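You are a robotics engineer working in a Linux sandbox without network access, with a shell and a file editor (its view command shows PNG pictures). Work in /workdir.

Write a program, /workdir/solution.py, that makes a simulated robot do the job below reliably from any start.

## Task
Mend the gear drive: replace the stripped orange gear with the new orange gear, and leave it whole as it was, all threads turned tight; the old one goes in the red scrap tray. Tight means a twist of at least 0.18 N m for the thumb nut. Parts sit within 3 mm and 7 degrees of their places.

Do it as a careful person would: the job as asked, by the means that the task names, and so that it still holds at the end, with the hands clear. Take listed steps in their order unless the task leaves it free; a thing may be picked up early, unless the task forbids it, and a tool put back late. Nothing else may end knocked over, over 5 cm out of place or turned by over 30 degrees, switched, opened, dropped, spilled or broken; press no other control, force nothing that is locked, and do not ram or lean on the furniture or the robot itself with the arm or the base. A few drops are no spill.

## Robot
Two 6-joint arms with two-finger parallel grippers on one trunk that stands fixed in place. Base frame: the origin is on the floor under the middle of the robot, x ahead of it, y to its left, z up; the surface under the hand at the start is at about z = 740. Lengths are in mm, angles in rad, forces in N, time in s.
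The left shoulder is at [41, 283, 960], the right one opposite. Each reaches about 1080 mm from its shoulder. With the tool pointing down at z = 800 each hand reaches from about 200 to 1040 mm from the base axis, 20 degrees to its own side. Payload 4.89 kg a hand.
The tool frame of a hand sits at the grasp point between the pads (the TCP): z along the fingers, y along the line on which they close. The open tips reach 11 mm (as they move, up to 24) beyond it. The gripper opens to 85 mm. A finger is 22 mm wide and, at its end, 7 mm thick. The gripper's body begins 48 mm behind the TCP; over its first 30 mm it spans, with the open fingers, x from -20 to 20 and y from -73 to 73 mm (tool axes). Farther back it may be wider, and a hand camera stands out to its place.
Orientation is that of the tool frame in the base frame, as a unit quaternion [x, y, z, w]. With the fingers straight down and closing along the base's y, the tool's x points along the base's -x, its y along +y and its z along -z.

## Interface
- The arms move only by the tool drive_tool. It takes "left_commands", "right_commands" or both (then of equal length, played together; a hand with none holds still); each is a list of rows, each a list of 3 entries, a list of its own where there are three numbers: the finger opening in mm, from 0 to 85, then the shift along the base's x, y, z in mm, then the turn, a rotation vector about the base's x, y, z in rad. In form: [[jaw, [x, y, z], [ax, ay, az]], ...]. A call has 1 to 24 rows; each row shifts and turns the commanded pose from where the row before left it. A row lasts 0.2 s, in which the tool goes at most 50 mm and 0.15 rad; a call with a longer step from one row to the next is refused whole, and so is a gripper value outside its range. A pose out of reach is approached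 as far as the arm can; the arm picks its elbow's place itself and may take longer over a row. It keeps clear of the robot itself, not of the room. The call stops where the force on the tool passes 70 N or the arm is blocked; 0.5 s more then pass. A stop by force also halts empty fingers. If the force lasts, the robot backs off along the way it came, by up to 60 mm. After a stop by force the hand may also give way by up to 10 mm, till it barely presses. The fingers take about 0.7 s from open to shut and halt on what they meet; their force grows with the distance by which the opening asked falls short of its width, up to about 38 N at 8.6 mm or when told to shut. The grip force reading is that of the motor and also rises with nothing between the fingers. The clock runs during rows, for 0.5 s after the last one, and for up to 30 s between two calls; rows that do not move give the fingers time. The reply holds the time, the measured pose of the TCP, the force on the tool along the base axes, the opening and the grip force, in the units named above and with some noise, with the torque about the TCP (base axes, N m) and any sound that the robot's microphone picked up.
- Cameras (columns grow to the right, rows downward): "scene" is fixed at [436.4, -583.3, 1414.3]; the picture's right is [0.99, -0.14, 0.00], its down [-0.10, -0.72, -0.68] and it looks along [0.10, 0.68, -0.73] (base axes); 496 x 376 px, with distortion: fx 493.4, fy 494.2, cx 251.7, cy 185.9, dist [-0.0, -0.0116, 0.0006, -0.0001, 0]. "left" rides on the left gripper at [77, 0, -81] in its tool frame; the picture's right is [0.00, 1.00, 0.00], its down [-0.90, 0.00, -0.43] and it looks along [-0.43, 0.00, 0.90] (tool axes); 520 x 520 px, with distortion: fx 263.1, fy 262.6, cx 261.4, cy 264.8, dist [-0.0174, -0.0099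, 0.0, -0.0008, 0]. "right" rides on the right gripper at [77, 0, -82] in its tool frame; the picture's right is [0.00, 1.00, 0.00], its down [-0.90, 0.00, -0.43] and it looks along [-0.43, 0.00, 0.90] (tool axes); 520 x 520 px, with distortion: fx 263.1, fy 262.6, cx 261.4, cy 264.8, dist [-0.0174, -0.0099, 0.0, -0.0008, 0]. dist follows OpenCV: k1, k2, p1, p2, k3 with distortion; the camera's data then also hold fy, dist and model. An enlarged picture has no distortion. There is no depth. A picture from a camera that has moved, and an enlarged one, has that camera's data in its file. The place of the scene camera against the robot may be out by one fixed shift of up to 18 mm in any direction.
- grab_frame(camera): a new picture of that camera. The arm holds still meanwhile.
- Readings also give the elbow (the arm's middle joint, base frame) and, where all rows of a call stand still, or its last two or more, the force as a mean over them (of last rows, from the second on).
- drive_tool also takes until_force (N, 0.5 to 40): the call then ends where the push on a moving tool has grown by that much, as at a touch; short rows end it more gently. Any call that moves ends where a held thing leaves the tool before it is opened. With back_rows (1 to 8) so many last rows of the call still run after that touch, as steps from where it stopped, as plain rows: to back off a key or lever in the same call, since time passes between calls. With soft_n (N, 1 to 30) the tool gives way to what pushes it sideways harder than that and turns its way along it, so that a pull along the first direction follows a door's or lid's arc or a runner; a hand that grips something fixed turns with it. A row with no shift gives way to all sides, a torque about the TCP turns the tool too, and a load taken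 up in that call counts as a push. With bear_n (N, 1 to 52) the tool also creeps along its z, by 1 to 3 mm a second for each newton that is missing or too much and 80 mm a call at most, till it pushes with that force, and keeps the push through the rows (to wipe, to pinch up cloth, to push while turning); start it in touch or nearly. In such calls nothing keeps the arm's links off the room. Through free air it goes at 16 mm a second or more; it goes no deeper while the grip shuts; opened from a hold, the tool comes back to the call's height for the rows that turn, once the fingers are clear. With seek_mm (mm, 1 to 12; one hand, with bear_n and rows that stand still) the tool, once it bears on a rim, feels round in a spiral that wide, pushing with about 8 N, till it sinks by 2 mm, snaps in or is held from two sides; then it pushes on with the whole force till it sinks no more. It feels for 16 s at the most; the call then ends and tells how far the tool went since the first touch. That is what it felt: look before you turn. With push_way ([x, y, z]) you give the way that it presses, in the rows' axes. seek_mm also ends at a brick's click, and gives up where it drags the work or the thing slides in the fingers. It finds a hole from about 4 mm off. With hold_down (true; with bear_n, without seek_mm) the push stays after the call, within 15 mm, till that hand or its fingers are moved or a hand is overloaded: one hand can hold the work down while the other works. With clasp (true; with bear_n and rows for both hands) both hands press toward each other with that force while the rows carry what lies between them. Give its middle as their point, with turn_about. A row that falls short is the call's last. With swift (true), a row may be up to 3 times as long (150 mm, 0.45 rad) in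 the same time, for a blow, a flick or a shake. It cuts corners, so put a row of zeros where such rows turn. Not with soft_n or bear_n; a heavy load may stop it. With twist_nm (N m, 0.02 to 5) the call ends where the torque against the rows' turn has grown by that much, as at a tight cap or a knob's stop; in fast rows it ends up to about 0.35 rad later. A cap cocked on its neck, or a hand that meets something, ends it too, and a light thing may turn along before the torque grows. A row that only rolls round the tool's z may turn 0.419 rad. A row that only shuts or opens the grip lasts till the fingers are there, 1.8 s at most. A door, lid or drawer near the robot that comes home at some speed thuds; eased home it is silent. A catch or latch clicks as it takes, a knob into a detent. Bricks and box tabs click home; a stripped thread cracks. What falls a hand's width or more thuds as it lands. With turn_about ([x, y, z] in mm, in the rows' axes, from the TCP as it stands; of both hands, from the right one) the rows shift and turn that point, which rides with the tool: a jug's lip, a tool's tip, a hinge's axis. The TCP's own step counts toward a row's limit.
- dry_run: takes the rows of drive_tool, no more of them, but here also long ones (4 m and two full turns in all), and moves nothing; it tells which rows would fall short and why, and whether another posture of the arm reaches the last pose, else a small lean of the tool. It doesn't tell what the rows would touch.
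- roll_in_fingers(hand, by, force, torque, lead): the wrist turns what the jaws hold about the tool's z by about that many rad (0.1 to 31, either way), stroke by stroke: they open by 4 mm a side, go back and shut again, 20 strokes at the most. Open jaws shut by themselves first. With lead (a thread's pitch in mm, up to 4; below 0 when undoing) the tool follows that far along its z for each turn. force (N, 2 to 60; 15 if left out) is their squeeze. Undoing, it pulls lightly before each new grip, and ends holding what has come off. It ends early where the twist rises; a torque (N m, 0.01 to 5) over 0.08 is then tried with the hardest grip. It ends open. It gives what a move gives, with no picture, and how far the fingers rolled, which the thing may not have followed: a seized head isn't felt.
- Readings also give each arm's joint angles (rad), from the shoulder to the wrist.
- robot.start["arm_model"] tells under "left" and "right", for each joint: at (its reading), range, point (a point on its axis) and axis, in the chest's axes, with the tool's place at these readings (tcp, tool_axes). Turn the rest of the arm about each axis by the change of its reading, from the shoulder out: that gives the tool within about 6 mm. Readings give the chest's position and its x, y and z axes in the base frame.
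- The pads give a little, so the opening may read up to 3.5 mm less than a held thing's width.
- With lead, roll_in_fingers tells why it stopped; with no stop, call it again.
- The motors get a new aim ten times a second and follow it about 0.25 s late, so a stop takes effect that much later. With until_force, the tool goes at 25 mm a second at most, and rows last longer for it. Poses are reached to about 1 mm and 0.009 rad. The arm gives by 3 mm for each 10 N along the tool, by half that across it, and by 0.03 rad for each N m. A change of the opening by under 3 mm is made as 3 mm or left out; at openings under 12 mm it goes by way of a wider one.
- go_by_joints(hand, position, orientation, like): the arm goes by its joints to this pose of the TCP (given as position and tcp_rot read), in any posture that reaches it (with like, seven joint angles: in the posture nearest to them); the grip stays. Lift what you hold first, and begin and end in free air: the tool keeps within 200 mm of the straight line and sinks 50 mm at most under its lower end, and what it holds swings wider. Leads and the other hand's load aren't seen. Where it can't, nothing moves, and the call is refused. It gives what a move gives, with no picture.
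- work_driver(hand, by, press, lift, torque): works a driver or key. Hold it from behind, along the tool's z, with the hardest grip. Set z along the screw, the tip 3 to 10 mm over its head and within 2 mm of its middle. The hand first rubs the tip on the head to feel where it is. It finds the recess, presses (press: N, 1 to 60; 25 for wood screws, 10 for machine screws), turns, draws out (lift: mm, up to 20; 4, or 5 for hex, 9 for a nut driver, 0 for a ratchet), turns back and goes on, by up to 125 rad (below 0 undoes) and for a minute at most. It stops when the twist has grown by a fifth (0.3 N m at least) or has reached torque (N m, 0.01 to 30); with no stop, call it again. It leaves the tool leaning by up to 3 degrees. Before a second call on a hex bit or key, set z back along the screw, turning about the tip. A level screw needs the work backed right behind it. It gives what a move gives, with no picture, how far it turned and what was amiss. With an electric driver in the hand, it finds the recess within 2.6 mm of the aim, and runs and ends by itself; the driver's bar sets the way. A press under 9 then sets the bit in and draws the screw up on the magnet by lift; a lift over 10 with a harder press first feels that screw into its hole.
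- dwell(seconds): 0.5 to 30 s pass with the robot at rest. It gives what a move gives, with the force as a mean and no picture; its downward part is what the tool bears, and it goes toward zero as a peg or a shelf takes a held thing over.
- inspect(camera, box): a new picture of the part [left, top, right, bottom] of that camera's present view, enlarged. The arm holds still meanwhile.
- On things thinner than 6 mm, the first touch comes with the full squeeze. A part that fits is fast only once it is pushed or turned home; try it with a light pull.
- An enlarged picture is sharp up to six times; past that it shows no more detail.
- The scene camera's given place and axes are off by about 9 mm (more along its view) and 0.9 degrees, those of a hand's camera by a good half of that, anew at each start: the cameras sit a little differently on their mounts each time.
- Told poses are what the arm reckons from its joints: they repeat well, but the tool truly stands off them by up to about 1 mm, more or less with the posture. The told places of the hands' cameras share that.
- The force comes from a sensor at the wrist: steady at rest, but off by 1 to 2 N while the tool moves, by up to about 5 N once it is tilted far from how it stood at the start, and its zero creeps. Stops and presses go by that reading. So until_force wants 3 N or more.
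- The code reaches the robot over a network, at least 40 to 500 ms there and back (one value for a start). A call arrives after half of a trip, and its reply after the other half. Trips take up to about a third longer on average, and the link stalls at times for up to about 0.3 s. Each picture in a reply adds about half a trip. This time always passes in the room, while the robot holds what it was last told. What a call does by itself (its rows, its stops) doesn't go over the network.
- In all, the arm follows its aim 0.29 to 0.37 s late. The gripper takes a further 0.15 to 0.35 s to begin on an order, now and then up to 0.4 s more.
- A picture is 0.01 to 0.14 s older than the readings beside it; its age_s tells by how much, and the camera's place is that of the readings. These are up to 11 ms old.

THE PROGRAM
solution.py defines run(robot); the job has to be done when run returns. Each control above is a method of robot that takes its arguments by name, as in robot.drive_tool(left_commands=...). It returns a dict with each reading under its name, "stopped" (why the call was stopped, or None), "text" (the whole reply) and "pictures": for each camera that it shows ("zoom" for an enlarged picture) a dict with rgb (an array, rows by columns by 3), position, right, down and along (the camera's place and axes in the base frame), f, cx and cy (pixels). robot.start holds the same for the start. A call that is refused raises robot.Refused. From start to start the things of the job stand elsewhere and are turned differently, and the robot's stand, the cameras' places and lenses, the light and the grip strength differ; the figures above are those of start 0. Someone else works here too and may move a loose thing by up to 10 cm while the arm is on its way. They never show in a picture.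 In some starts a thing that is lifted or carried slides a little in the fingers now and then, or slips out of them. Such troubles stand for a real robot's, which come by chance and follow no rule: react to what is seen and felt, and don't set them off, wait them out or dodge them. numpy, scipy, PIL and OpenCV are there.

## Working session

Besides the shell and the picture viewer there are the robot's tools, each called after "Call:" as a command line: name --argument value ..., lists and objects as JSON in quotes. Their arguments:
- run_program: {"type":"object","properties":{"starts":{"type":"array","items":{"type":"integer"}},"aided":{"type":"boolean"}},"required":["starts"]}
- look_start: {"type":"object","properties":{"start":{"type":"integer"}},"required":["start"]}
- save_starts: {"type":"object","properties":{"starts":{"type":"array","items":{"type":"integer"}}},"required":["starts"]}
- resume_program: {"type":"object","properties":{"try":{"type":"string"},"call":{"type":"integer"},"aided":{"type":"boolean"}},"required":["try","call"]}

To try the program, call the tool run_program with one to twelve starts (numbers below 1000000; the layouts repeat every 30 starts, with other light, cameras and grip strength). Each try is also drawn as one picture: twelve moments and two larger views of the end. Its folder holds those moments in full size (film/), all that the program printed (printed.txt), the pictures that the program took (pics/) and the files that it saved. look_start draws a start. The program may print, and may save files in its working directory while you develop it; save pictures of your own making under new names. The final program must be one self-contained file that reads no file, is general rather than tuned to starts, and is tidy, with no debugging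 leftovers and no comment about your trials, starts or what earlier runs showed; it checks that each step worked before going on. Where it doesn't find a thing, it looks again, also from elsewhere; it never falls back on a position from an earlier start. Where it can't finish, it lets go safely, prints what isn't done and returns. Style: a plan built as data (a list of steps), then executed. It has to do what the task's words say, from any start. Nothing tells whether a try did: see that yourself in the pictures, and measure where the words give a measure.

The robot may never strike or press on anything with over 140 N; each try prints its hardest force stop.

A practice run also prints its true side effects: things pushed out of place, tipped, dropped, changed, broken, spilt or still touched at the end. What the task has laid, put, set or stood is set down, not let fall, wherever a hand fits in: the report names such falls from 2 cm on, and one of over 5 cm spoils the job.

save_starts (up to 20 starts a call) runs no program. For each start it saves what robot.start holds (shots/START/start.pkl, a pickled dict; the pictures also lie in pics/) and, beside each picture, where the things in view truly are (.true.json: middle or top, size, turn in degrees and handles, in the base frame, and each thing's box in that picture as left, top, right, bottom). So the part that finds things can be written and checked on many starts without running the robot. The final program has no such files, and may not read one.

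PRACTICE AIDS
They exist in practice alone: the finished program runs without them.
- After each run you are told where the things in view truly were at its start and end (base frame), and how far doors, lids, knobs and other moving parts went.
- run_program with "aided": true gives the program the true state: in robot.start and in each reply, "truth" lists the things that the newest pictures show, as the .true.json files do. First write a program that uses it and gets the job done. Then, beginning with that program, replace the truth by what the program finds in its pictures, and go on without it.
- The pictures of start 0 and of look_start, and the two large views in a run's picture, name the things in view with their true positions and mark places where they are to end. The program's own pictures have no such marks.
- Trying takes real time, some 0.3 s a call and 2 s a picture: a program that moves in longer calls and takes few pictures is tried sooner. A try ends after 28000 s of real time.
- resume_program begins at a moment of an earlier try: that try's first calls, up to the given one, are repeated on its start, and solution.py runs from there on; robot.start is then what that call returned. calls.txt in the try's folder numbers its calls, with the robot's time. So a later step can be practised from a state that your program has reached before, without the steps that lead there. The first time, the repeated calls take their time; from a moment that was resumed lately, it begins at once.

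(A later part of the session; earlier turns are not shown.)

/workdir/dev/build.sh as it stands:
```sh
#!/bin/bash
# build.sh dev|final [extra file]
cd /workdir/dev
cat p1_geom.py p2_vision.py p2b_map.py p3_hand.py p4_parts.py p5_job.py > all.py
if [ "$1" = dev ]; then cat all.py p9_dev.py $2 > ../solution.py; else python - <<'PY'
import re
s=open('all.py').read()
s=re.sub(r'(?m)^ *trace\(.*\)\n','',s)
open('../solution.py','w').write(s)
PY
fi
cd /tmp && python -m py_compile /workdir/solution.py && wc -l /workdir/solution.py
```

```bash
cd /workdir/dev; sed -n 1,430p p5_job.py
```

```text
# ---------------------------------------------------------------- the job

BOARD_TOP = 748.0       # roughly, until it has been felt
CARRY = 102.0           # a height of the TCP above the board at which all that is carried clears the drive
OVERVIEW = 352.0
LEVEL = 4 * DEG         # the most tilt of something that counts as level
BRISK, GENTLE = 3.6, 1.2    # mm a row: where no touch is expected, and where one is
PUSH = 45.0             # how far a part is pushed that lies too close to something
LOOKOUTS = [(500, -110), (420, -110), (600, -110), (500, -300), (500, 80)]
TOUR = [(20, -110), (80, 0), (20, 110), (-70, 0)]
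LEFT_HAND_REST = np.array([350.0, 520.0, 1100.0])
CALIBRATION_VIEWS = [(0, 0, 250, 0), (15, -90, 112, 0), (15, 90, 112, 0), (0, 0, 102, 1.7), (0, 0, 102, 0), (0, 0, 102, -1.7)]
SEATING_OFFSETS = [(0, 0, 0), (0, 0, 0), (0.9, 0, 0.05), (-0.9, 0, -0.05), (0, 0.9, 0.1), (0, -0.9, -0.1)]
SNUG = 0.1              # N m, at which a nut counts as run down
TIGHTENING = (0.3, 0.25, 0.21)     # N m to reach with one grip after another; a weak hand may not give much over 0.18


class Job:
    def __init__(self, robot):
        self.robot = robot
        self.hand = Hand(robot)
        self.chance = np.random.default_rng(0)
        self.floor = BOARD_TOP
        self.parts = {part.name: part for part in (
            Part("first nut", NUT, STUDS[0], TIGHT_NUT_TOP, LOOSE_NUT_TOP),
            Part("second nut", NUT, STUDS[1], TIGHT_NUT_TOP, LOOSE_NUT_TOP),
            Part("strip", STRIP, 0.0, STRIP_TOP, STRIP_TOP),
            Part("old gear", OLD_GEAR, ORANGE_PEG, GEAR_TOP, GEAR_TOP),
            Part("new gear", NEW_GEAR, ORANGE_PEG, GEAR_TOP, GEAR_TOP))}
        self.map = self.board = self.taken = None
        self.drive = self.tray = None
        self.mesh_yaw = 0.0
        self.carried = self.held = None     # the part in the hand, and its pose in the hand's frame
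        self.held_gap = 0.0

    # ---- getting about

    def lowest_point(self):
        """The height of the lowest point of the finger tips and what they hold."""
        hand = self.hand
        points = lattice([-11, 11], [-hand.gap / 2 - 7, hand.gap / 2 + 7], [-tip_reach(hand.gap)])
        if self.carried is not None:
            points = np.vstack([points, self.held.at(self.carried.kind.points)])
        return hand.pose.at(points)[:, 2].min()

    @property
    def carry_height(self):
        return self.floor + max(CARRY, STUD_TOP + 12 + self.hand.pose.t[2] - self.lowest_point())

    def rise(self):
        """Go up to the carrying height; empty fingers are first drawn back the way they point."""
        start = self.hand.pose
        if start.t[2] < self.carry_height - 3:
            way = [start * Pose((0, 0, 20))] if self.carried is None and start.tilt > LEVEL else [start]
            self.hand.move(*way, way[0].at_height(max(self.carry_height, way[0].t[2])), pace=20)

    def travel(self, pose, rest=0):
        """Go to a pose, or to the carrying height above it. Parts go slowly, so that they don't fly far if they slip."""
        self.rise()
        self.hand.move(pose.at_height(max(pose.t[2], self.carry_height)), pace=40 if self.carried is None else 14, rest=rest)
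        self.check_hold()

    def lower(self, way, direction=UP):
        """Come down so far through what should be free air."""
        if self.hand.feel(-way, BRISK, force=6, direction=direction):
            self.check_hold()
            raise Trouble("something is in the way")

    # ---- looking at the board and the drive

    def survey(self):
        """Map the board from above, looking from one place after another, and find the drive if it is not known."""
        known = [] if self.drive is None else [self.drive.t[:2] - (20, 0)]
        for place in known + LOOKOUTS:
            try:
                self.survey_from(place)
                if np.linalg.norm(self.drive.t[:2] - (20, 0) - place) > 40:
                    self.survey_from(self.drive.t[:2] - (20, 0))
                return
            except Trouble as trouble:
                self.check_hold()
                failure = trouble
        raise failure

    def survey_from(self, place):
        self.clear_view()
        self.travel(Pose.level(*place, self.floor + OVERVIEW), rest=1)
        view = self.hand.whole_view()
        colours = ColourMap(view, self.floor, 2.0)
        board, taken = colours.board()
        if self.drive is None:
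            self.drive = self.spot_drive(ColourMap(view, self.floor + GEAR_TOP, 1.5), colours.places(board))
        self.map, self.board, self.taken = colours, board, taken
        self.tray = ColourMap(view, self.floor + TRAY_RIM, 1.5).tray(colours.places(board)) or self.tray
        trace("survey", self)

    def clear_view(self):
        """Have empty fingers open wide on the next move, so that they hide little."""
        self.rise()
        if self.carried is None:
            self.hand.jaw = OPEN

    def spot_drive(self, colours, area):
        """The drive's rough pose, by its blue and green gears."""
        blue, green = (colours.places(colours.coloured(hue, 25) & colours.covered_by(area)) for hue in (212, 90))
        if min(len(blue), len(green)) >= 10:
            blue, green = (np.median(spot, axis=0) for spot in (blue, green))
            if abs(np.linalg.norm(green - blue) - (GREEN_PEG - BLUE_PEG)) < 20:
                return self.drive_between(blue, green)
        raise Trouble("the drive is not in view")

    def drive_between(self, blue, green):
        yaw = np.arctan2(blue[0] - green[0], green[1] - blue[1])
        return Pose.level(*blue[:2], self.floor, yaw) * Pose((0, -BLUE_PEG, 0))

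    def on_drive(self, part):
        """Whether a part was last seen on its peg or studs."""
        return part.pose is not None and part.pose.t[2] > self.floor + 30 and \
            np.linalg.norm(part.pose.t[:2] - self.drive.at([0, part.along, 0])[:2]) < 6

    def look_at_drive(self):
        """Measure the drive's pose and the turn at which the orange gear meshes. Gives the pictures."""
        for attempt, ahead in enumerate((20, 0, 20)):
            if attempt == 2:
                self.drive = None
                self.survey()
            self.clear_view()
            self.travel(Pose.level(*(self.drive.t[:2] + (ahead, 0)), self.floor + 112), rest=3)
            views = [self.hand.zoom(self.drive.at([0, y, POST_TOP]), 44) for y in (-72, 0, 72)]
            if self.measure_drive(views):
                return views
        raise Trouble("the drive cannot be made out")

    def measure_drive(self, views):
        flat = [2, 2, FIXED, FIXED, FIXED, 0.1]
        gears = []
        for teeth, y in ((13, BLUE_PEG), (9, GREEN_PEG)):
            shape = gear_outline(teeth)
            score, pose = match(views, shape, self.drive * Pose((0, y, GEAR_TOP)), 16, np.arange(0, 360 / teeth, 2) * DEG, 0.4)
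            trace("drive gear", teeth, score)
            if score < 0.25:
                return False
            gears.append(fit(views, shape, pose, flat)[0])
        blue, green = gears
        if abs(np.linalg.norm(green.t - blue.t) - (GREEN_PEG - BLUE_PEG)) > 2:
            return False
        fitted = [part for part in self.parts.values() if self.on_drive(part) and part is not self.carried]
        shown = [y for y in STUDS if not any(part.kind is NUT and part.along == y for part in fitted)]
        posts = [] if self.parts["strip"] in fitted else [POSTS]
        drive = fit(views, PEG_TIPS, self.drive_between(blue.t, green.t), [0.6, 0.6, FIXED, FIXED, FIXED, 0.01], (0.9, 0.6, 0.4))[0]
        drive, support, _ = fit(views, lambda eye: np.vstack([PEG_TIPS, *posts, *(stud_outline(y, eye) for y in shown)]),
                                drive, [0.6, 0.6, 0.3, FIXED, FIXED, 0.01], (0.6, 0.4, 0.3))
        trace("drive", drive, support)
        if support < 0.4:
            return False
        self.drive = drive
        # The orange gear meshes with yaw 0 when both neighbours turn a gap toward it, and follows either's turn.
        turns = [-(gear.yaw - drive.yaw - facing - np.pi / teeth) * teeth
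                 for gear, teeth, facing in ((blue, 13, np.pi / 2), (green, 9, -np.pi / 2))]
        self.mesh_yaw = np.angle(np.exp(1j * np.array(turns)).sum()) / 12
        return True

    def look_at_tray(self):
        """Measure the tray from close above."""
        for height in (CARRY, 150, 200):
            if self.tray is None:
                self.survey()
            if self.tray is not None:
                self.clear_view()
                self.travel(Pose.level(self.tray.t[0] + 55, self.tray.t[1], self.floor + height), rest=1)
                self.tray = ColourMap(self.hand.whole_view(), self.floor + TRAY_RIM, 1.0).tray(self.map.places(self.board))
                trace("tray", self.tray)
            if self.tray is not None:
                return
        raise Trouble("the scrap tray is nowhere to be seen")

    def in_tray(self, part):
        if self.tray is None or part.pose is None:
            return False
        corners = self.tray.inverse().at(part.pose.at(part.kind.points))
        return (np.abs(corners[:, :2]) < TRAY_HALF).all() and corners[:, 2].mean() < -6

    def ground(self, leave_out, far=0.0):
        """The heights of all that is known to stand about, but for one part. The table is bare up to the x of `far`."""
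        ground = Ground(self.map, self.board, self.floor, far)
        if self.tray is not None:
            inner, outer = (self.map.covered_by(self.tray.at(rectangle(*TRAY_HALF + extra)[:, 0])) for extra in (-7, 2))
            ground.add(outer, self.floor + TRAY_FLOOR)
            ground.add(outer & ~inner, self.floor + TRAY_RIM)
        for block in drive_blocks():
            ground.add_block(self.drive.at(block))
        for part in self.others(leave_out):
            ground.add_block(part.pose.at(part.kind.points))
        return ground

    def others(self, part):
        return [other for other in self.parts.values() if other is not part and other.pose is not None]

    # ---- finding parts

    def views_of(self, kind, pose, reach):
        if kind is STRIP:
            return [self.hand.zoom(pose.at([0, y, 0]), 56 + reach) for y in (-53, 53)]
        return [self.hand.zoom(pose.t, kind.radius + reach)]

    def look_closely(self, part, guess, reach=20.0, rises=(0.0,)):
        """Look from just above a guess for a part that lies level. Tells whether it is there, and notes its pose."""
        kind = part.kind
        self.clear_view()
        self.travel(Pose.level(*guess.t[:2], self.carry_height), rest=3)
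        views = self.views_of(kind, guess, reach)
        pose = locate(views, kind, Pose.level(*guess.t, guess.yaw), reach, rises, 8 * DEG if kind is STRIP else np.inf)
        if pose is None or pose.tilt > LEVEL or not looks_right(views, kind, pose):
            return False
        if abs(pose.t[2] - guess.t[2]) < 1.5:
            pose = fit(views, kind.outline, Pose.level(*pose.t[:2], guess.t[2], pose.yaw), [2, 2, FIXED, FIXED, FIXED, 0.1])[0]
        part.pose = pose
        return True

    def search_board(self, part, rises, aside=(0, 0)):
        """Search the whole board for a part that lies level. Gives the likeliest places if it was at none of them."""
        kind = part.kind
        self.survey()
        area = self.map.places(self.board)
        low, high = area.min(axis=0) - 30, area.max(axis=0) + 30
        plane = Pose.level(*(low + high) / 2, self.floor + kind.thickness)
        self.travel(self.hand.pose.nudged([*aside, 0, 0, 0, 0]), rest=1)
        views = [self.hand.zoom([*(low + (high - low) * (u, v)), plane.t[2]], 105)
                 for u in (1 / 4, 3 / 4) for v in (1 / 8, 3 / 8, 5 / 8, 7 / 8)]
        cell, tried = 2 * kind.cell, []
        for _ in range(2):
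            avoid = [other.pose.t for other in self.others(part)] + [guess.t for guess in tried]
            score, guess = match(views, kind.outline, plane, (high - low) / 2, kind.yaws(cell, np.pi / 2), cell, avoid)
            trace("search", part.name, score, guess)
            if self.look_closely(part, guess, 24.0, rises):
                return []
            tried.append(guess)
        return tried

    def look_round(self, kind, place, reach, scale):
        """Pictures of a place from several sides."""
        area = self.map.places(self.board)[:, 0]
        views = []
        for x, y in scale * np.array(TOUR):
            x = np.clip(place[0] + x, area.min() + 70, area.max() - 10)
            self.travel(Pose.level(x, place[1] + y, self.floor + 60 + 130 * scale), rest=3)
            views.append(self.hand.zoom(place, kind.radius + reach))
        return views

    def search_tumbled(self, part, near):
        """Search round a place for a part that may lie on other things, at any tilt. Tells whether it was found."""
        kind = part.kind
        self.clear_view()
        avoid = [other.pose.at(kind.middle) for other in self.others(part) if other.kind.thickness == kind.thickness]
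        views = self.look_round(kind, [*near.t[:2], self.floor + 20], 100, 1.0)
        score, pose = hunt(views, kind, *tumbles(kind, near, self.ground(part, np.inf), self.chance), avoid, self.chance)
        trace("hunt", part.name, near, score, pose)
        views = self.look_round(kind, pose.t, 14, 0.5)
        score, pose = max((hunt(views, kind, np.tile(guess.t, (100, 1)), np.tile(guess.axes, (100, 1, 1)), avoid, self.chance)
                           for guess in (pose, kind.flipped(pose))), key=lambda found: found[0])
        pose, support, _ = fit(views, lambda eye: outline_seen(kind.edges, eye), kind.face_up(pose), [2, 2, 2, 0.1, 0.1, 0.1])
        trace("tumbled", part.name, score, support, pose)
        if score * support > kind.least_hunt:
            part.pose = pose
        return part.pose is pose

    def find(self, part, rises=(0.0, 4.0, -4.0)):
        """Find a part: where it was last seen, level anywhere on the board, or else wherever it has fallen."""
        last = part.pose
        if last is not None:
            reach = 12.0 if self.on_drive(part) else 20.0
            if self.look_closely(part, last, reach, rises) if last.tilt < LEVEL else self.search_tumbled(part, last):
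                return
        for aside in ((0, 0), (-60, -120), (0, 120)):
            guesses = self.search_board(part, rises, aside)
            if not guesses:
                return
            if last is not None:
                places = [self.drive * Pose((x, y, 0)) for x in (-120, 20, 160) for y in (-250, -90, 90, 250) if any(aside)]
                places.sort(key=lambda place: np.linalg.norm(place.t - last.t))
                if any(self.search_tumbled(part, near) for near in (last, guesses[0], *places)):
                    return
        raise Trouble(f"the {part.name} is nowhere to be seen")

    def look_in_hand(self):
        """Measure how the carried part sits between the fingers. Tells whether it is seen to be held squarely."""
        self.check_hold()
        kind = self.carried.kind
        guess = self.hand.pose * self.held
        for reach, rises in ((5.0, (0.0, -2.5)), (14.0, (0.0, -3.0, 3.0, -6.0, 6.0, -9.0))) if self.holds_squarely() else ():
            views = self.views_of(kind, guess, reach + 2)
            pose = locate(views, kind, guess, reach, rises, 2 * DEG if kind is STRIP else np.inf)
            if pose is not None:
                self.held = self.hand.pose_in(views[0]).inverse() * pose
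                trace("held", self.carried.name, self.held, self.hand.gap)
                return self.holds_squarely()
        self.hand.drive(self.hand.rest(1))
        self.check_hold()
        return False

    # ---- picking up and putting down

    def holds_squarely(self):
        return self.held.tilt < 25 * DEG and np.linalg.norm(self.held.t[:2]) < 12 and self.held_gap > 0.65 * self.carried.kind.width

    def check_hold(self):
        if self.carried is not None and self.hand.gap < 0.6 * self.held_gap:
            part, self.carried = self.carried, None
            lost = self.hand.pose * self.held
            part.pose = Pose.level(*lost.t[:2], self.floor + part.kind.thickness, lost.yaw)
            raise Trouble(f"the {part.name} has slipped out of the fingers")

    def pick_up(self, part):
        """Grip a part where it has just been seen, and lift it."""
        hand = self.hand
        ground = self.ground(part, part.pose.at(part.kind.points)[:, 0].max() + 2)
        choices = grasps(part.kind, part.pose, ground)
        choice = next((choice for choice in choices[:60] if hand.reaches(choice[0], self.carry_height)), None)
        if choice is None:
            self.push_clear(part, ground)
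            raise Trouble(f"the fingers could not get round the {part.name}")
        grasp, width, hand.jaw = choice
        before = grasp * Pose((0, 0, 17))
        self.travel(before)
        self.lower(hand.pose.t[2] - before.t[2])
        hand.settle(before, part.kind.span if self.on_drive(part) else 0.0)
        self.lower((hand.pose.t - grasp.t) @ grasp.axes[:, 2], grasp.axes[:, 2])
        hand.grip(0)
        trace("grasp", part.name, grasp, hand.pose, width, hand.gap)
        if not 3 < hand.gap < width + 4:
            hand.grip(choice[2])
            raise Trouble(f"the fingers missed the {part.name}")
        self.carried, self.held, self.held_gap = part, hand.pose.inverse() * part.pose, hand.gap
        shift = way_out(part.pose.at(part.kind.rim[:, 0]) + 12 * UP, ground, 0)
        if shift.any():
            trace("way out", shift)
            hand.feel(np.linalg.norm(shift) + 4, 2, force=6, direction=unit(shift + UP))
        if hand.feel(24, 4, force=7):
            hand.drive(hand.rest(2))
            self.check_hold()
            hand.feel(grasp.t[2] - hand.pose.t[2], GENTLE)
            self.release()
            raise Trouble(f"the {part.name} is stuck")
        self.rise()

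    def push_clear(self, part, ground):
        """Push a part along with the shut finger tips, to where the fingers can get round it."""
        hand = self.hand
        body = part.pose.at(part.kind.points)
        hand.jaw = 0.0
        for turn in part.pose.yaw + 30 * DEG * np.arange(12):
            frame = Pose.level(*body[:, :2].mean(axis=0), 0, turn)
            way = frame.axes[:, 1]
            path = np.linspace(0, PUSH, 12)[:, None, None] * way
            seen = frame.inverse().at(body)
            _, along, heights = seen[np.abs(seen[:, 0]) < 11].T
            start = Pose.level(*frame.at([0, along.min() - 11, 0]), nearest(turn, np.pi, 0.1))
            points = start.at(hand_points(0, 0)) + path
            start = start.raised((ground(points, 2) - points[..., 2]).max() + 1)
            pushed = Pose(part.pose.t + PUSH * way, part.pose.axes)
            if start.t[2] - tip_reach(0) < heights[along < along.min() + 3].max() - 2 and \
                    (ground(body + path) < body[:, 2] + 2.5).all() and \
                    grasps(part.kind, pushed, ground) and hand.reaches(start, self.carry_height):
                self.travel(start)
                self.lower(hand.pose.t[2] - start.t[2])
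                hand.feel(PUSH + 4, 2, force=5, direction=way)
                trace("pushed", part.name, start, way, hand.pose)
                part.pose = pushed
                return

    def take(self, part):
        """Have a part squarely in the hand. One that lies awkwardly is first laid upright on the board."""
        for _ in range(5):
            if self.carried is None:
                self.find(part)
                self.pick_up(part)
            if self.holds_squarely():
                return
            self.put_on_board()
        raise Trouble(f"the {part.name} cannot be gripped squarely")

    def hand_for(self, target, yaw):
        """The hand's pose that brings the carried part to a target, or to an equal one: that nearest to a yaw."""
        turn = nearest(0.0, self.carried.kind.period, yaw - (target * self.held.inverse()).yaw)
        return target * Pose.level(0, 0, 0, turn) * self.held.inverse()

    def release(self):
        part = self.carried
        part.pose = self.hand.pose * self.held
        self.carried = None
        self.hand.grip(min(OPEN, self.hand.gap + 12))

    def set_down(self, hand, surface):
        """Lower the carried part onto a surface, with the hand in a given pose but for its height, and let go."""
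        part = self.carried
        self.travel(hand)
        doubt = 2.5 if self.look_in_hand() else 20.0
        touch = self.hand.pose.t[2] - self.lowest_point() + surface
        self.lower(self.hand.pose.t[2] - touch - doubt - 2)
        touched = self.hand.feel(-2 * doubt - 8, GENTLE, force=4)
        self.hand.drive(self.hand.rest(1))
        self.check_hold()
        trace("set down", part.name, touched, self.hand.pose.t[2] - touch)
        if not touched or self.hand.pose.t[2] > touch + doubt:
            raise Trouble(f"the {part.name} did not come down on a level place")
        self.release()
        part.pose = part.kind.face_up(part.pose)
        if part.pose.tilt < 40 * DEG:
            part.pose = Pose.level(*part.pose.t[:2], surface + part.kind.thickness, part.pose.yaw)
        self.rise()

    def free_places(self, kind, near, leave_out=None):
        """Places on the board with room for a part and the fingers round it, the nearest first."""
        taken = self.taken.copy()
        if leave_out is not None:
            taken &= ~self.map.covered_by(leave_out.pose.at(kind.points), 9)
        room = self.map.room(self.board & ~taken & (self.ground(leave_out).heights < self.floor + 1))
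        places = self.map.places(room > kind.width / 2 + 31)
        along = turned(self.drive.yaw * UP)[:2, 1]
        for y in np.linspace(-kind.span, kind.span, 9):
            places = places[self.map.read(room, places + y * along) > 30]
        while len(places):
            best = places[np.linalg.norm(places - near[:2], axis=1).argmin()]
            yield best
            places = places[np.linalg.norm(places - best, axis=1) > 30]

    def on_board(self, part, support=0.0):
        """Whether a part was last seen lying level on the board, or on something that high."""
```

```bash
cd /workdir/dev; sed -n 431,830p p5_job.py; cat p9_dev.py
```

```text
        return part.pose.tilt < LEVEL and abs(part.pose.t[2] - part.kind.thickness - support - self.floor) < 2

    def sites(self, part):
        """Level poses at which a part may be laid, best first.

        The thin strip goes across the two nuts if it can, for there the fingers get a deep hold of it again.
        """
        nuts = [other.pose.t for other in self.others(part) if other.kind is NUT and self.on_board(other)]
        if part.kind is STRIP and len(nuts) == 2 and 90 < np.linalg.norm(nuts[1] - nuts[0]) < 170:
            x, y, _ = nuts[1] - nuts[0]
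            yield Pose.level(*np.mean(nuts, axis=0)[:2], self.floor + NUT.thickness, np.arctan2(-x, y))
        for place in self.free_places(part.kind, self.hand.pose.t if part.aside is None else part.aside, part):
            yield Pose.level(*place, self.floor, self.drive.yaw)

    def laying_poses(self, site):
        """Poses of the hand that lay the carried part upright on a site.

        A nut that is upside down is laid on its side if the hand can lean that far, and else as it is.
        """
        kind = self.carried.kind
        lean, left = righting(kind, self.held)
        if left > 105 * DEG:
            lean, left = righting(kind, kind.flipped(self.held))
        lean = Pose(axes=turned(lean))
        length = (lean * self.held).axes[:, 1]
        yaws = site.yaw - np.arctan2(-length[0], length[1]) + np.pi * np.arange(-2, 3) if kind is STRIP \
            else np.array([0.0, self.hand.heading - 1.4, self.hand.heading + 1.4])
        for yaw in sorted(yaws[np.abs(yaws) < 2.2], key=lambda yaw: abs(yaw - 0.1)):
            hand = Pose.level(0, 0, 0, yaw) * lean
            body = (hand * self.held).at(kind.points)
            yield Pose(site.t - [*body[:, :2].mean(axis=0), body[:, 2].min()], hand.axes)

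    def put_on_board(self):
        """Set the carried part down on the best free site that the arm reaches."""
        part = self.carried
        ground = self.ground(part)
        for site in self.sites(part):
            for hand in self.laying_poses(site):
                points = np.vstack([hand.at(hand_points(self.hand.gap, 6)), (hand * self.held).at(part.kind.points) + UP])
                points[:, 2] += max(0.0, self.floor - points[:, 2].min())
                if points[:, 2].argmin() not in range(FINGER_POINTS, len(points) - len(part.kind.points)) and \
                        (points[:, 2] >= ground(points, 4) - 0.1).all() and self.hand.reaches(hand.raised(-10), self.carry_height):
                    self.taken |= self.map.covered_by([site.t], 10)
                    self.set_down(hand, site.t[2])
                    return
        raise Trouble(f"there is no room on the board for the {part.name}")

    # ---- turning a nut

    def nut_top(self, nut):
        """Look at a nut on its stud, between the fingers, and note its pose. Gives its height above the board."""
        for reach, rises in ((5.0, (0.0, 3.0, -3.0)), (10.0, (0.0, 2.0, -2.0, 4.0, -4.0, 6.0, -6.0))):
            pose = locate(self.views_of(NUT, nut.pose, reach + 2), NUT, nut.pose, reach, rises)
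            if pose is not None:
                nut.pose = pose
                trace("nut", pose, self.hand.gap)
                return pose.t[2] - self.drive.t[2]
        raise Trouble(f"the {nut.name} cannot be made out on its stud")

    def wind_back(self, nut, direction, height, swing=STROKE):
        """With the fingers open round a nut, turn the wrist back for a stroke in a direction, square to the flats."""
        hand = self.hand
        yaw = nearest(nut.pose.yaw + NUT.closing - np.pi / 2, NUT.period, hand.heading - direction * swing / 2)
        hand.drive(hand.grip_row(NUT.width + 12) + hand.roll_rows(yaw - hand.yaw, self.floor + height - hand.pose.t[2]))

    def grip_nut(self, nut):
        self.hand.grip(NUT.width - 16)
        if abs(self.hand.gap - NUT.width) > 3.5:
            raise Trouble(f"the fingers missed the {nut.name}")

    def stroke(self, nut, direction, height, **options):
        """Turn a nut by one stroke, up its stud (1) or down it (-1). Tells whether the twist stopped it."""
        hand = self.hand
        self.wind_back(nut, direction, height)
        self.grip_nut(nut)
        before = hand.yaw
        stopped = hand.play(hand.roll_rows(direction * STROKE, direction * PITCH * STROKE / (2 * np.pi)), **options)
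        nut.pose = nut.pose.nudged([0, 0, PITCH * (hand.yaw - before) / (2 * np.pi), 0, 0, hand.yaw - before])
        return bool(stopped)

    def straddle(self, nut, height):
        """Bring the open fingers down round a nut on its stud."""
        hand = self.hand
        if hand.pose.t[2] > self.floor + height + 12 and not self.look_closely(nut, nut.pose, 12.0, (0.0, 3.0, -3.0, 6.0, -6.0)):
            raise Trouble(f"the {nut.name} is not on its stud")
        hand.grip(NUT.width + 15)
        over = Pose.level(*nut.pose.t[:2], self.floor + height, hand.yaw)
        hand.move(over.at_height(hand.pose.t[2]))
        self.lower(hand.pose.t[2] - over.t[2])
        hand.settle(over)

    # ---- the steps of the plan

    def clear_left_hand(self):
        shift = LEFT_HAND_REST - self.robot.dwell(seconds=0.5)["left_position"]
        rows = [[OPEN, [0, 0, shift[2] / 4], STILL]] * 4 + [[OPEN, [shift[0] / 18, shift[1] / 18, 0], STILL]] * 18
        if np.linalg.norm(self.robot.drive_tool(left_commands=rows)["left_position"] - LEFT_HAND_REST) > 30:
            raise Trouble("the left hand did not get there")
        self.hand.move(self.hand.pose.at_height(self.floor + OVERVIEW))

    def find_roughly(self, name):
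        """Find a part while the camera's mounting error is still unknown."""
        self.find(self.parts[name], rises=np.arange(-15, 16, 3.0))

    def feel_board(self, name):
        """Touch the board beside a part to learn its height."""
        hand = self.hand
        hand.jaw = 30.0
        for place in self.free_places(NUT, self.parts[name].pose.t):
            pose = Pose.level(*place, self.floor + tip_reach(hand.jaw))
            if hand.reaches(pose.raised(-15), self.carry_height):
                self.travel(pose, rest=1)
                colours = ColourMap(hand.whole_view(), self.floor, 2.0)
                if colours.read(colours.coloured(0, 181), pose.at(lattice(range(-20, 21, 2), range(-30, 31, 2), 0))).mean() > 0.02:
                    break
                self.lower(hand.pose.t[2] - pose.t[2] - 12)
                if hand.feel(-24, GENTLE, force=4) and abs(hand.pose.t[2] - pose.t[2]) < 7:
                    self.floor = hand.pose.t[2] - tip_reach(hand.gap) + 0.2
                    trace("floor", self.floor)
                    self.rise()
                    return
                break
        self.survey()
        raise Trouble("the bare board was not felt")

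    def calibrate(self, name):
        """Work out how the camera truly sits on the hand from several views of one part."""
        part = self.parts[name]
        self.hand.mount_error = Pose()
        self.find_roughly(name)
        guess = Pose.level(*part.pose.t[:2], self.floor + part.kind.thickness, part.pose.yaw)
        views, rows, gaps = [], [], []
        for x, y, z, yaw in CALIBRATION_VIEWS:
            self.travel(Pose.level(guess.t[0] + x, guess.t[1] + y, self.floor + z, yaw), rest=3)
            view = self.hand.zoom(guess.t, 48)
            seen = locate([view], part.kind, guess, 24.0, np.arange(-15, 16, 3.0), 3 * DEG)
            if seen is None:
                raise Trouble(f"the {name} is no longer where it was")
            ray, axes = seen.t - view.camera.t, view.told.axes
            across = np.eye(3) - np.outer(unit(ray), unit(ray))
            views.append(view)
            rows.append(np.hstack([across[:, :2], -across @ axes, -np.cross(ray, across) @ axes]))
            gaps.append(across @ (seen.t - guess.t))
        rows.append(np.diag(0.3 / np.array([50, 50, 5, 5, 5, 0.01, 0.01, 0.01])))
        rough = np.linalg.lstsq(np.vstack(rows), np.concatenate(gaps + [np.zeros(8)]), rcond=None)[0]
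        pose, support, error = fit(views, part.kind.outline, guess.nudged(np.r_[rough[:2], 0, 0, 0, 0]),
                                   [5, 5, FIXED, FIXED, FIXED, 0.1], (2, 1.5, 1, 0.7, 0.5, 0.5), Pose().nudged(rough[2:]))
        trace("calibrated", pose, support, "MOUNT", json.dumps([*error.t, *Rotation.from_matrix(error.axes).as_rotvec()]))
        if support < 0.7:
            raise Trouble(f"the views of the {name} do not agree")
        part.pose, self.hand.mount_error = pose, error

    def study_drive(self, *names):
        """Measure the drive and note that the named parts are on it."""
        self.drive = None
        self.survey()
        for _ in range(2):
            for part in map(self.parts.get, names):
                part.pose = self.drive * Pose((0, part.along, part.home_top))
            self.look_at_drive()

    def choose_places(self, *names):
        """Choose places for the nuts at which the strip can be laid across them."""
        for place in self.free_places(STRIP, self.drive.t):
            row = Pose.level(*place, self.floor + NUT.thickness, self.drive.yaw)
            if all(self.hand.reaches(row * Pose((0, y, 0)), self.carry_height) for y in STUDS):
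                for nut in map(self.parts.get, names):
                    nut.aside = row.at([0, 0.7 * nut.along, 0])
                return

    def unscrew(self, name):
        """Turn a nut until it sits loose on its stud."""
        nut = self.parts[name]
        grip_height = TIGHT_NUT_TOP + 11.5
        self.straddle(nut, grip_height)
        spare = 3
        for count in range(16):
            if self.stroke(nut, 1, grip_height + min(0.7 * count, 5.0)):
                raise Trouble(f"the {name} does not turn")
            if self.nut_top(nut) > LOOSE_NUT_TOP - 0.8:
                if spare == 0:
                    break
                spare -= 1
        else:
            raise Trouble(f"the {name} does not come up")
        self.hand.grip(NUT.width + 15)
        self.nut_top(nut)
        self.rise()

    def lay_aside(self, name):
        """Move a part from the drive to the board."""
        part = self.parts[name]
        if self.carried is None:
            self.survey()
        for _ in range(6):
            if self.carried is None:
                self.find(part)
                if self.on_board(part) or (part.kind is STRIP and self.on_board(part, NUT.thickness)):
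                    return
                self.pick_up(part)
            self.put_on_board()
        raise Trouble(f"the {name} does not come to lie on the board")

    def scrap(self, name):
        """Lay a part in the middle of the tray."""
        part = self.parts[name]
        try:
            self.take(part)
        except Trouble:
            if self.carried is not None or not self.in_tray(part):
                raise
            self.recover()
        else:
            self.look_at_tray()
            hand = Pose.level(0, 0, 0, nearest(self.tray.yaw + np.pi / 2, np.pi, 0.1))
            goal = Pose.level(*self.tray.t[:2], self.floor + TRAY_FLOOR + part.kind.thickness, (hand * self.held).yaw)
            self.set_down(goal * self.held.inverse(), self.floor + TRAY_FLOOR)
        self.check_scrapped(name)

    def check_scrapped(self, name):
        part = self.parts[name]
        self.find(part)
        self.look_at_tray()
        if not self.in_tray(part):
            raise Trouble(f"the {name} is not in the tray")

    def seat(self, part, top):
        """A part's pose on its peg or studs, with its top at a height above the board."""
        return self.drive * Pose.level(0, part.along, top, self.mesh_yaw if part.kind is NEW_GEAR else 0.0)

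    def put_on(self, name):
        """Put a part on its peg or studs. It is let go only once it is seen to be right down."""
        part, hand = self.parts[name], self.hand
        kind = part.kind
        entry = (PEG_TOP if kind is NEW_GEAR else STUD_TOP) - (part.rest_top - kind.thickness)
        self.look_at_drive()
        self.take(part)
        for x, y, turn in SEATING_OFFSETS:
            seat = self.seat(part, part.rest_top).nudged([x, y, 0, 0, 0, turn * (kind is NEW_GEAR)])
            target = self.hand_for(seat, 0.0 if kind is NUT else self.drive.yaw + np.pi / 2)
            self.travel(target)
            self.lower(hand.pose.t[2] - target.t[2] - entry - 7)
            if not self.look_in_hand():
                break
            target = self.hand_for(seat, hand.yaw)
            hand.settle(target.raised(entry + 2.5), kind.span)
            trace("settled", hand.pose, target)
            hand.feel(-entry - 6, 2)
            if not self.look_in_hand():
                break
            proud = (hand.pose * self.held).t[2] - seat.t[2]
            trace("proud", name, proud, hand.pose, target)
            if abs(proud) < 1.3:
                self.release()
                if kind is not NUT:
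                    self.check_fitted(name)
                return
            hand.feel(entry + 4 - proud, 4, force=8)
            self.look_at_drive()
        self.put_on_board()
        raise Trouble(f"the {name} does not go on as it is held")

    def screw_down(self, name):
        """Run a nut down its stud until it is snug on the strip."""
        nut = self.parts[name]
        grip_height = TIGHT_NUT_TOP + 12.5
        self.straddle(nut, grip_height + 2)
        top, stalls = self.nut_top(nut), 0
        for _ in range(20):
            stopped = self.stroke(nut, -1, max(grip_height, top + 9), twist_nm=SNUG)
            top = self.nut_top(nut)
            if stopped and top < TIGHT_NUT_TOP + 1.0:
                return
            stalls = stalls + 1 if stopped else 0
            if stalls == 2:
                self.stroke(nut, 1, max(grip_height, top + 9))
                stalls = 0
        raise Trouble(f"the {name} does not go down")

    def tighten(self, name):
        """Turn a nut in small steps until it withstands a steady twist.

        Fingers that sit on its corners slip round to its flats, where they can bear much more.
        """
        nut, hand = self.parts[name], self.hand
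        if hand.pose.t[2] > self.floor + TIGHT_NUT_TOP + 25:
            self.straddle(nut, TIGHT_NUT_TOP + 12)
        for wanted in TIGHTENING:
            hand.grip(NUT.width + 12)
            self.nut_top(nut)
            self.wind_back(nut, -1, TIGHT_NUT_TOP + 12, swing=2.0)
            zero = hand.steady_twist()
            self.grip_nut(nut)
            for _ in range(28):
                hand.drive(hand.roll_rows(-0.07))
                twist = hand.steady_twist() - zero
                trace("proof", twist, zero, hand.gap, hand.yaw / DEG, STATE.get("grip"))
                if twist > wanted and self.nut_top(nut) < TIGHT_NUT_TOP + 1.0:
                    hand.grip(NUT.width + 15)
                    self.rise()
                    return
        raise Trouble(f"the {name} does not get tight")

    def check_fitted(self, *names):
        """See that parts are in their places on the drive."""
        views = self.look_at_drive()
        for part in map(self.parts.get, names):
            home = self.seat(part, part.home_top)
            pose = locate(views, part.kind, home, 5.0, spread=2 * DEG if part.kind is STRIP else np.inf)
            trace("fitted", part.name, pose and home.inverse() * pose)
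            if pose is None or np.linalg.norm(pose.t - home.t) > 2.5 or pose.tilt > LEVEL or \
                    (part.kind is STRIP and abs((home.inverse() * pose).yaw) > 3 * DEG):
                raise Trouble(f"the {part.name} is not in its place")
            part.pose = pose

    def withdraw(self):
        self.clear_view()
        self.travel(Pose.level(self.hand.pose.t[0] - 60, self.hand.pose.t[1], self.floor + OVERVIEW))

    # ---- when something goes wrong

    def recover(self):
        """Get the hand clear after a trouble, keeping hold of what it still has."""
        hand = self.hand
        try:
            hand.read(self.robot.dwell(seconds=0.5))
            self.check_hold()
        except Trouble:
            pass
        if self.carried is None and hand.gap > 3:
            hand.play(hand.grip_row(min(OPEN, max(hand.jaw, hand.gap + 10 * (hand.jaw < hand.gap - 2)))))
        if hand.pose.t[2] < self.carry_height - 3:
            hand.feel(self.carry_height - hand.pose.t[2], 5, force=10)

    def give_up(self):
        """Put down what is held, and clear the hand."""
        for action in (self.put_on_board, self.put_on_board, self.put_down_here):
            if self.carried is not None:
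                try:
                    action()
                except (Trouble, self.robot.Refused):
                    self.recover()
        try:
            self.withdraw()
        except (Trouble, self.robot.Refused) as trouble:
            print(f"The hand is not clear: {trouble}")

    def put_down_here(self):
        self.hand.feel(TABLE_TOP - self.hand.pose.t[2], 2)
        self.release()


# Each step: what it is for, the method that does it, and the parts it is about.
PLAN = [
    ("move the left hand out of the way", Job.clear_left_hand, ()),
    ("find the new gear", Job.find_roughly, ("new gear",)),
    ("feel the height of the board", Job.feel_board, ("new gear",)),
    ("calibrate the hand's camera", Job.calibrate, ("new gear",)),
    ("measure the drive", Job.study_drive, ("first nut", "second nut", "strip", "old gear")),
    ("choose places for the nuts", Job.choose_places, ("first nut", "second nut")),
    ("unscrew the first nut", Job.unscrew, ("first nut",)),
    ("lay the first nut aside", Job.lay_aside, ("first nut",)),
    ("unscrew the second nut", Job.unscrew, ("second nut",)),
    ("lay the second nut aside", Job.lay_aside, ("second nut",)),
    ("lay the strip aside", Job.lay_aside, ("strip",)),
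    ("put the stripped gear in the scrap tray", Job.scrap, ("old gear",)),
    ("put the new gear on its peg", Job.put_on, ("new gear",)),
    ("put the strip back", Job.put_on, ("strip",)),
    ("put the second nut on its stud", Job.put_on, ("second nut",)),
    ("screw the second nut down", Job.screw_down, ("second nut",)),
    ("tighten the second nut", Job.tighten, ("second nut",)),
    ("put the first nut on its stud", Job.put_on, ("first nut",)),
    ("screw the first nut down", Job.screw_down, ("first nut",)),
    ("tighten the first nut", Job.tighten, ("first nut",)),
    ("check that the drive is whole", Job.check_fitted, ("strip", "first nut", "second nut")),
    ("check that the stripped gear lies in the tray", Job.check_scrapped, ("old gear",)),
    ("draw the hand clear", Job.withdraw, ()),
]
ATTEMPTS = 8


def run(robot):
    job = Job(robot)
    for number, (purpose, action, names) in enumerate(PLAN):
        for _ in range(ATTEMPTS):
            try:
                trace("step", purpose)
                action(job, *names)
                break
            except (Trouble, robot.Refused) as trouble:
                print(f"Trouble while trying to {purpose}: {trouble}")
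                job.recover()
        else:
            job.give_up()
            print("Not done: " + "; ".join(step[0] for step in PLAN[number:]))
            return
    print("The drive is mended and the stripped gear lies in the scrap tray.")


# ---- development only
import json, traceback
LOG = open("trace.txt", "w")
STATE = {}
def fmt(x):
    if isinstance(x, Pose): return "(%.1f %.1f %.1f y%.1f l%.1f,%.1f)" % (*x.t, x.yaw / DEG, *(x.lean[:2] / DEG))
    if isinstance(x, Kind): return {id(NUT): "nut", id(STRIP): "strip", id(NEW_GEAR): "new", id(OLD_GEAR): "old"}[id(x)]
    if isinstance(x, Job): return "drive %s tray %s" % (fmt(x.drive), fmt(x.tray))
    if isinstance(x, (float, np.floating)): return "%.2f" % x
    if isinstance(x, (tuple, np.ndarray)): return "[" + " ".join(map(fmt, x)) + "]"
    return str(x)
def trace(*a):
    LOG.write("%d %.0f " % (STATE.get("n", 0), STATE.get("t", 0)) + " ".join(map(fmt, a)) + "\n"); LOG.flush()
class Spy:
    def __init__(self, robot): self.r = robot; self.start = robot.start; self.Refused = robot.Refused
    def __getattr__(self, name):
        def call(**kw):
            STATE["n"] = STATE.get("n", 0) + 1
            o = getattr(self.r, name)(**kw); STATE["t"] = o.get("clock", STATE.get("t", 0)); STATE["grip"] = o.get("right_grip_force", STATE.get("grip")); STATE["last"] = o
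            if o.get("stopped"): trace("  stop:", o["stopped"][11:75].replace("(right hand)", ""), o.get("right_force"), o.get("right_moment"), o.get("right_position"))
            if name == "drive_tool":
                for l in o["text"].split("\n"):
                    if l and not l.startswith(("left", "right", "chest", "clock", "stopped")): trace("  text:", l)
            return o
        return call
_run, _print = run, print
def print(*a): trace("!!", *a); _print(int(STATE.get("t", 0)), *a)
def run(robot):
    try: _run(Spy(robot))
    except Exception: print(traceback.format_exc()[-1200:])
import pickle, base64, zlib
_trace0 = trace
_job_init = Job.__init__
def job_init(self, robot):
    _job_init(self, robot); STATE["job"] = self
Job.__init__ = job_init
def plain(x): return None if x is None else [x.t.tolist(), x.axes.tolist()]
def trace(*a):
    if a[0] == "step":
        j = STATE["job"]
        d = dict(call=STATE.get("n", 0), step=a[1], floor=j.floor, drive=plain(j.drive), tray=plain(j.tray), mesh=float(j.mesh_yaw),
                 mount=plain(j.hand.mount), error=plain(j.hand.mount_error), jaw=j.hand.jaw, carried=j.carried and j.carried.name,
                 held=plain(j.held), held_gap=j.held_gap, wide=[float(j.hand.wide.focal), *map(float, j.hand.wide.centre)],
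                 parts={p.name: [plain(p.pose), None if p.aside is None else p.aside.tolist()] for p in j.parts.values()})
        with open("state.txt", "a") as f: f.write(json.dumps(d) + "\n")
    _trace0(*a)
```

```bash
cd /workdir/dev; ./build.sh dev x_drop.py
```

```text
1742 /workdir/solution.py
```

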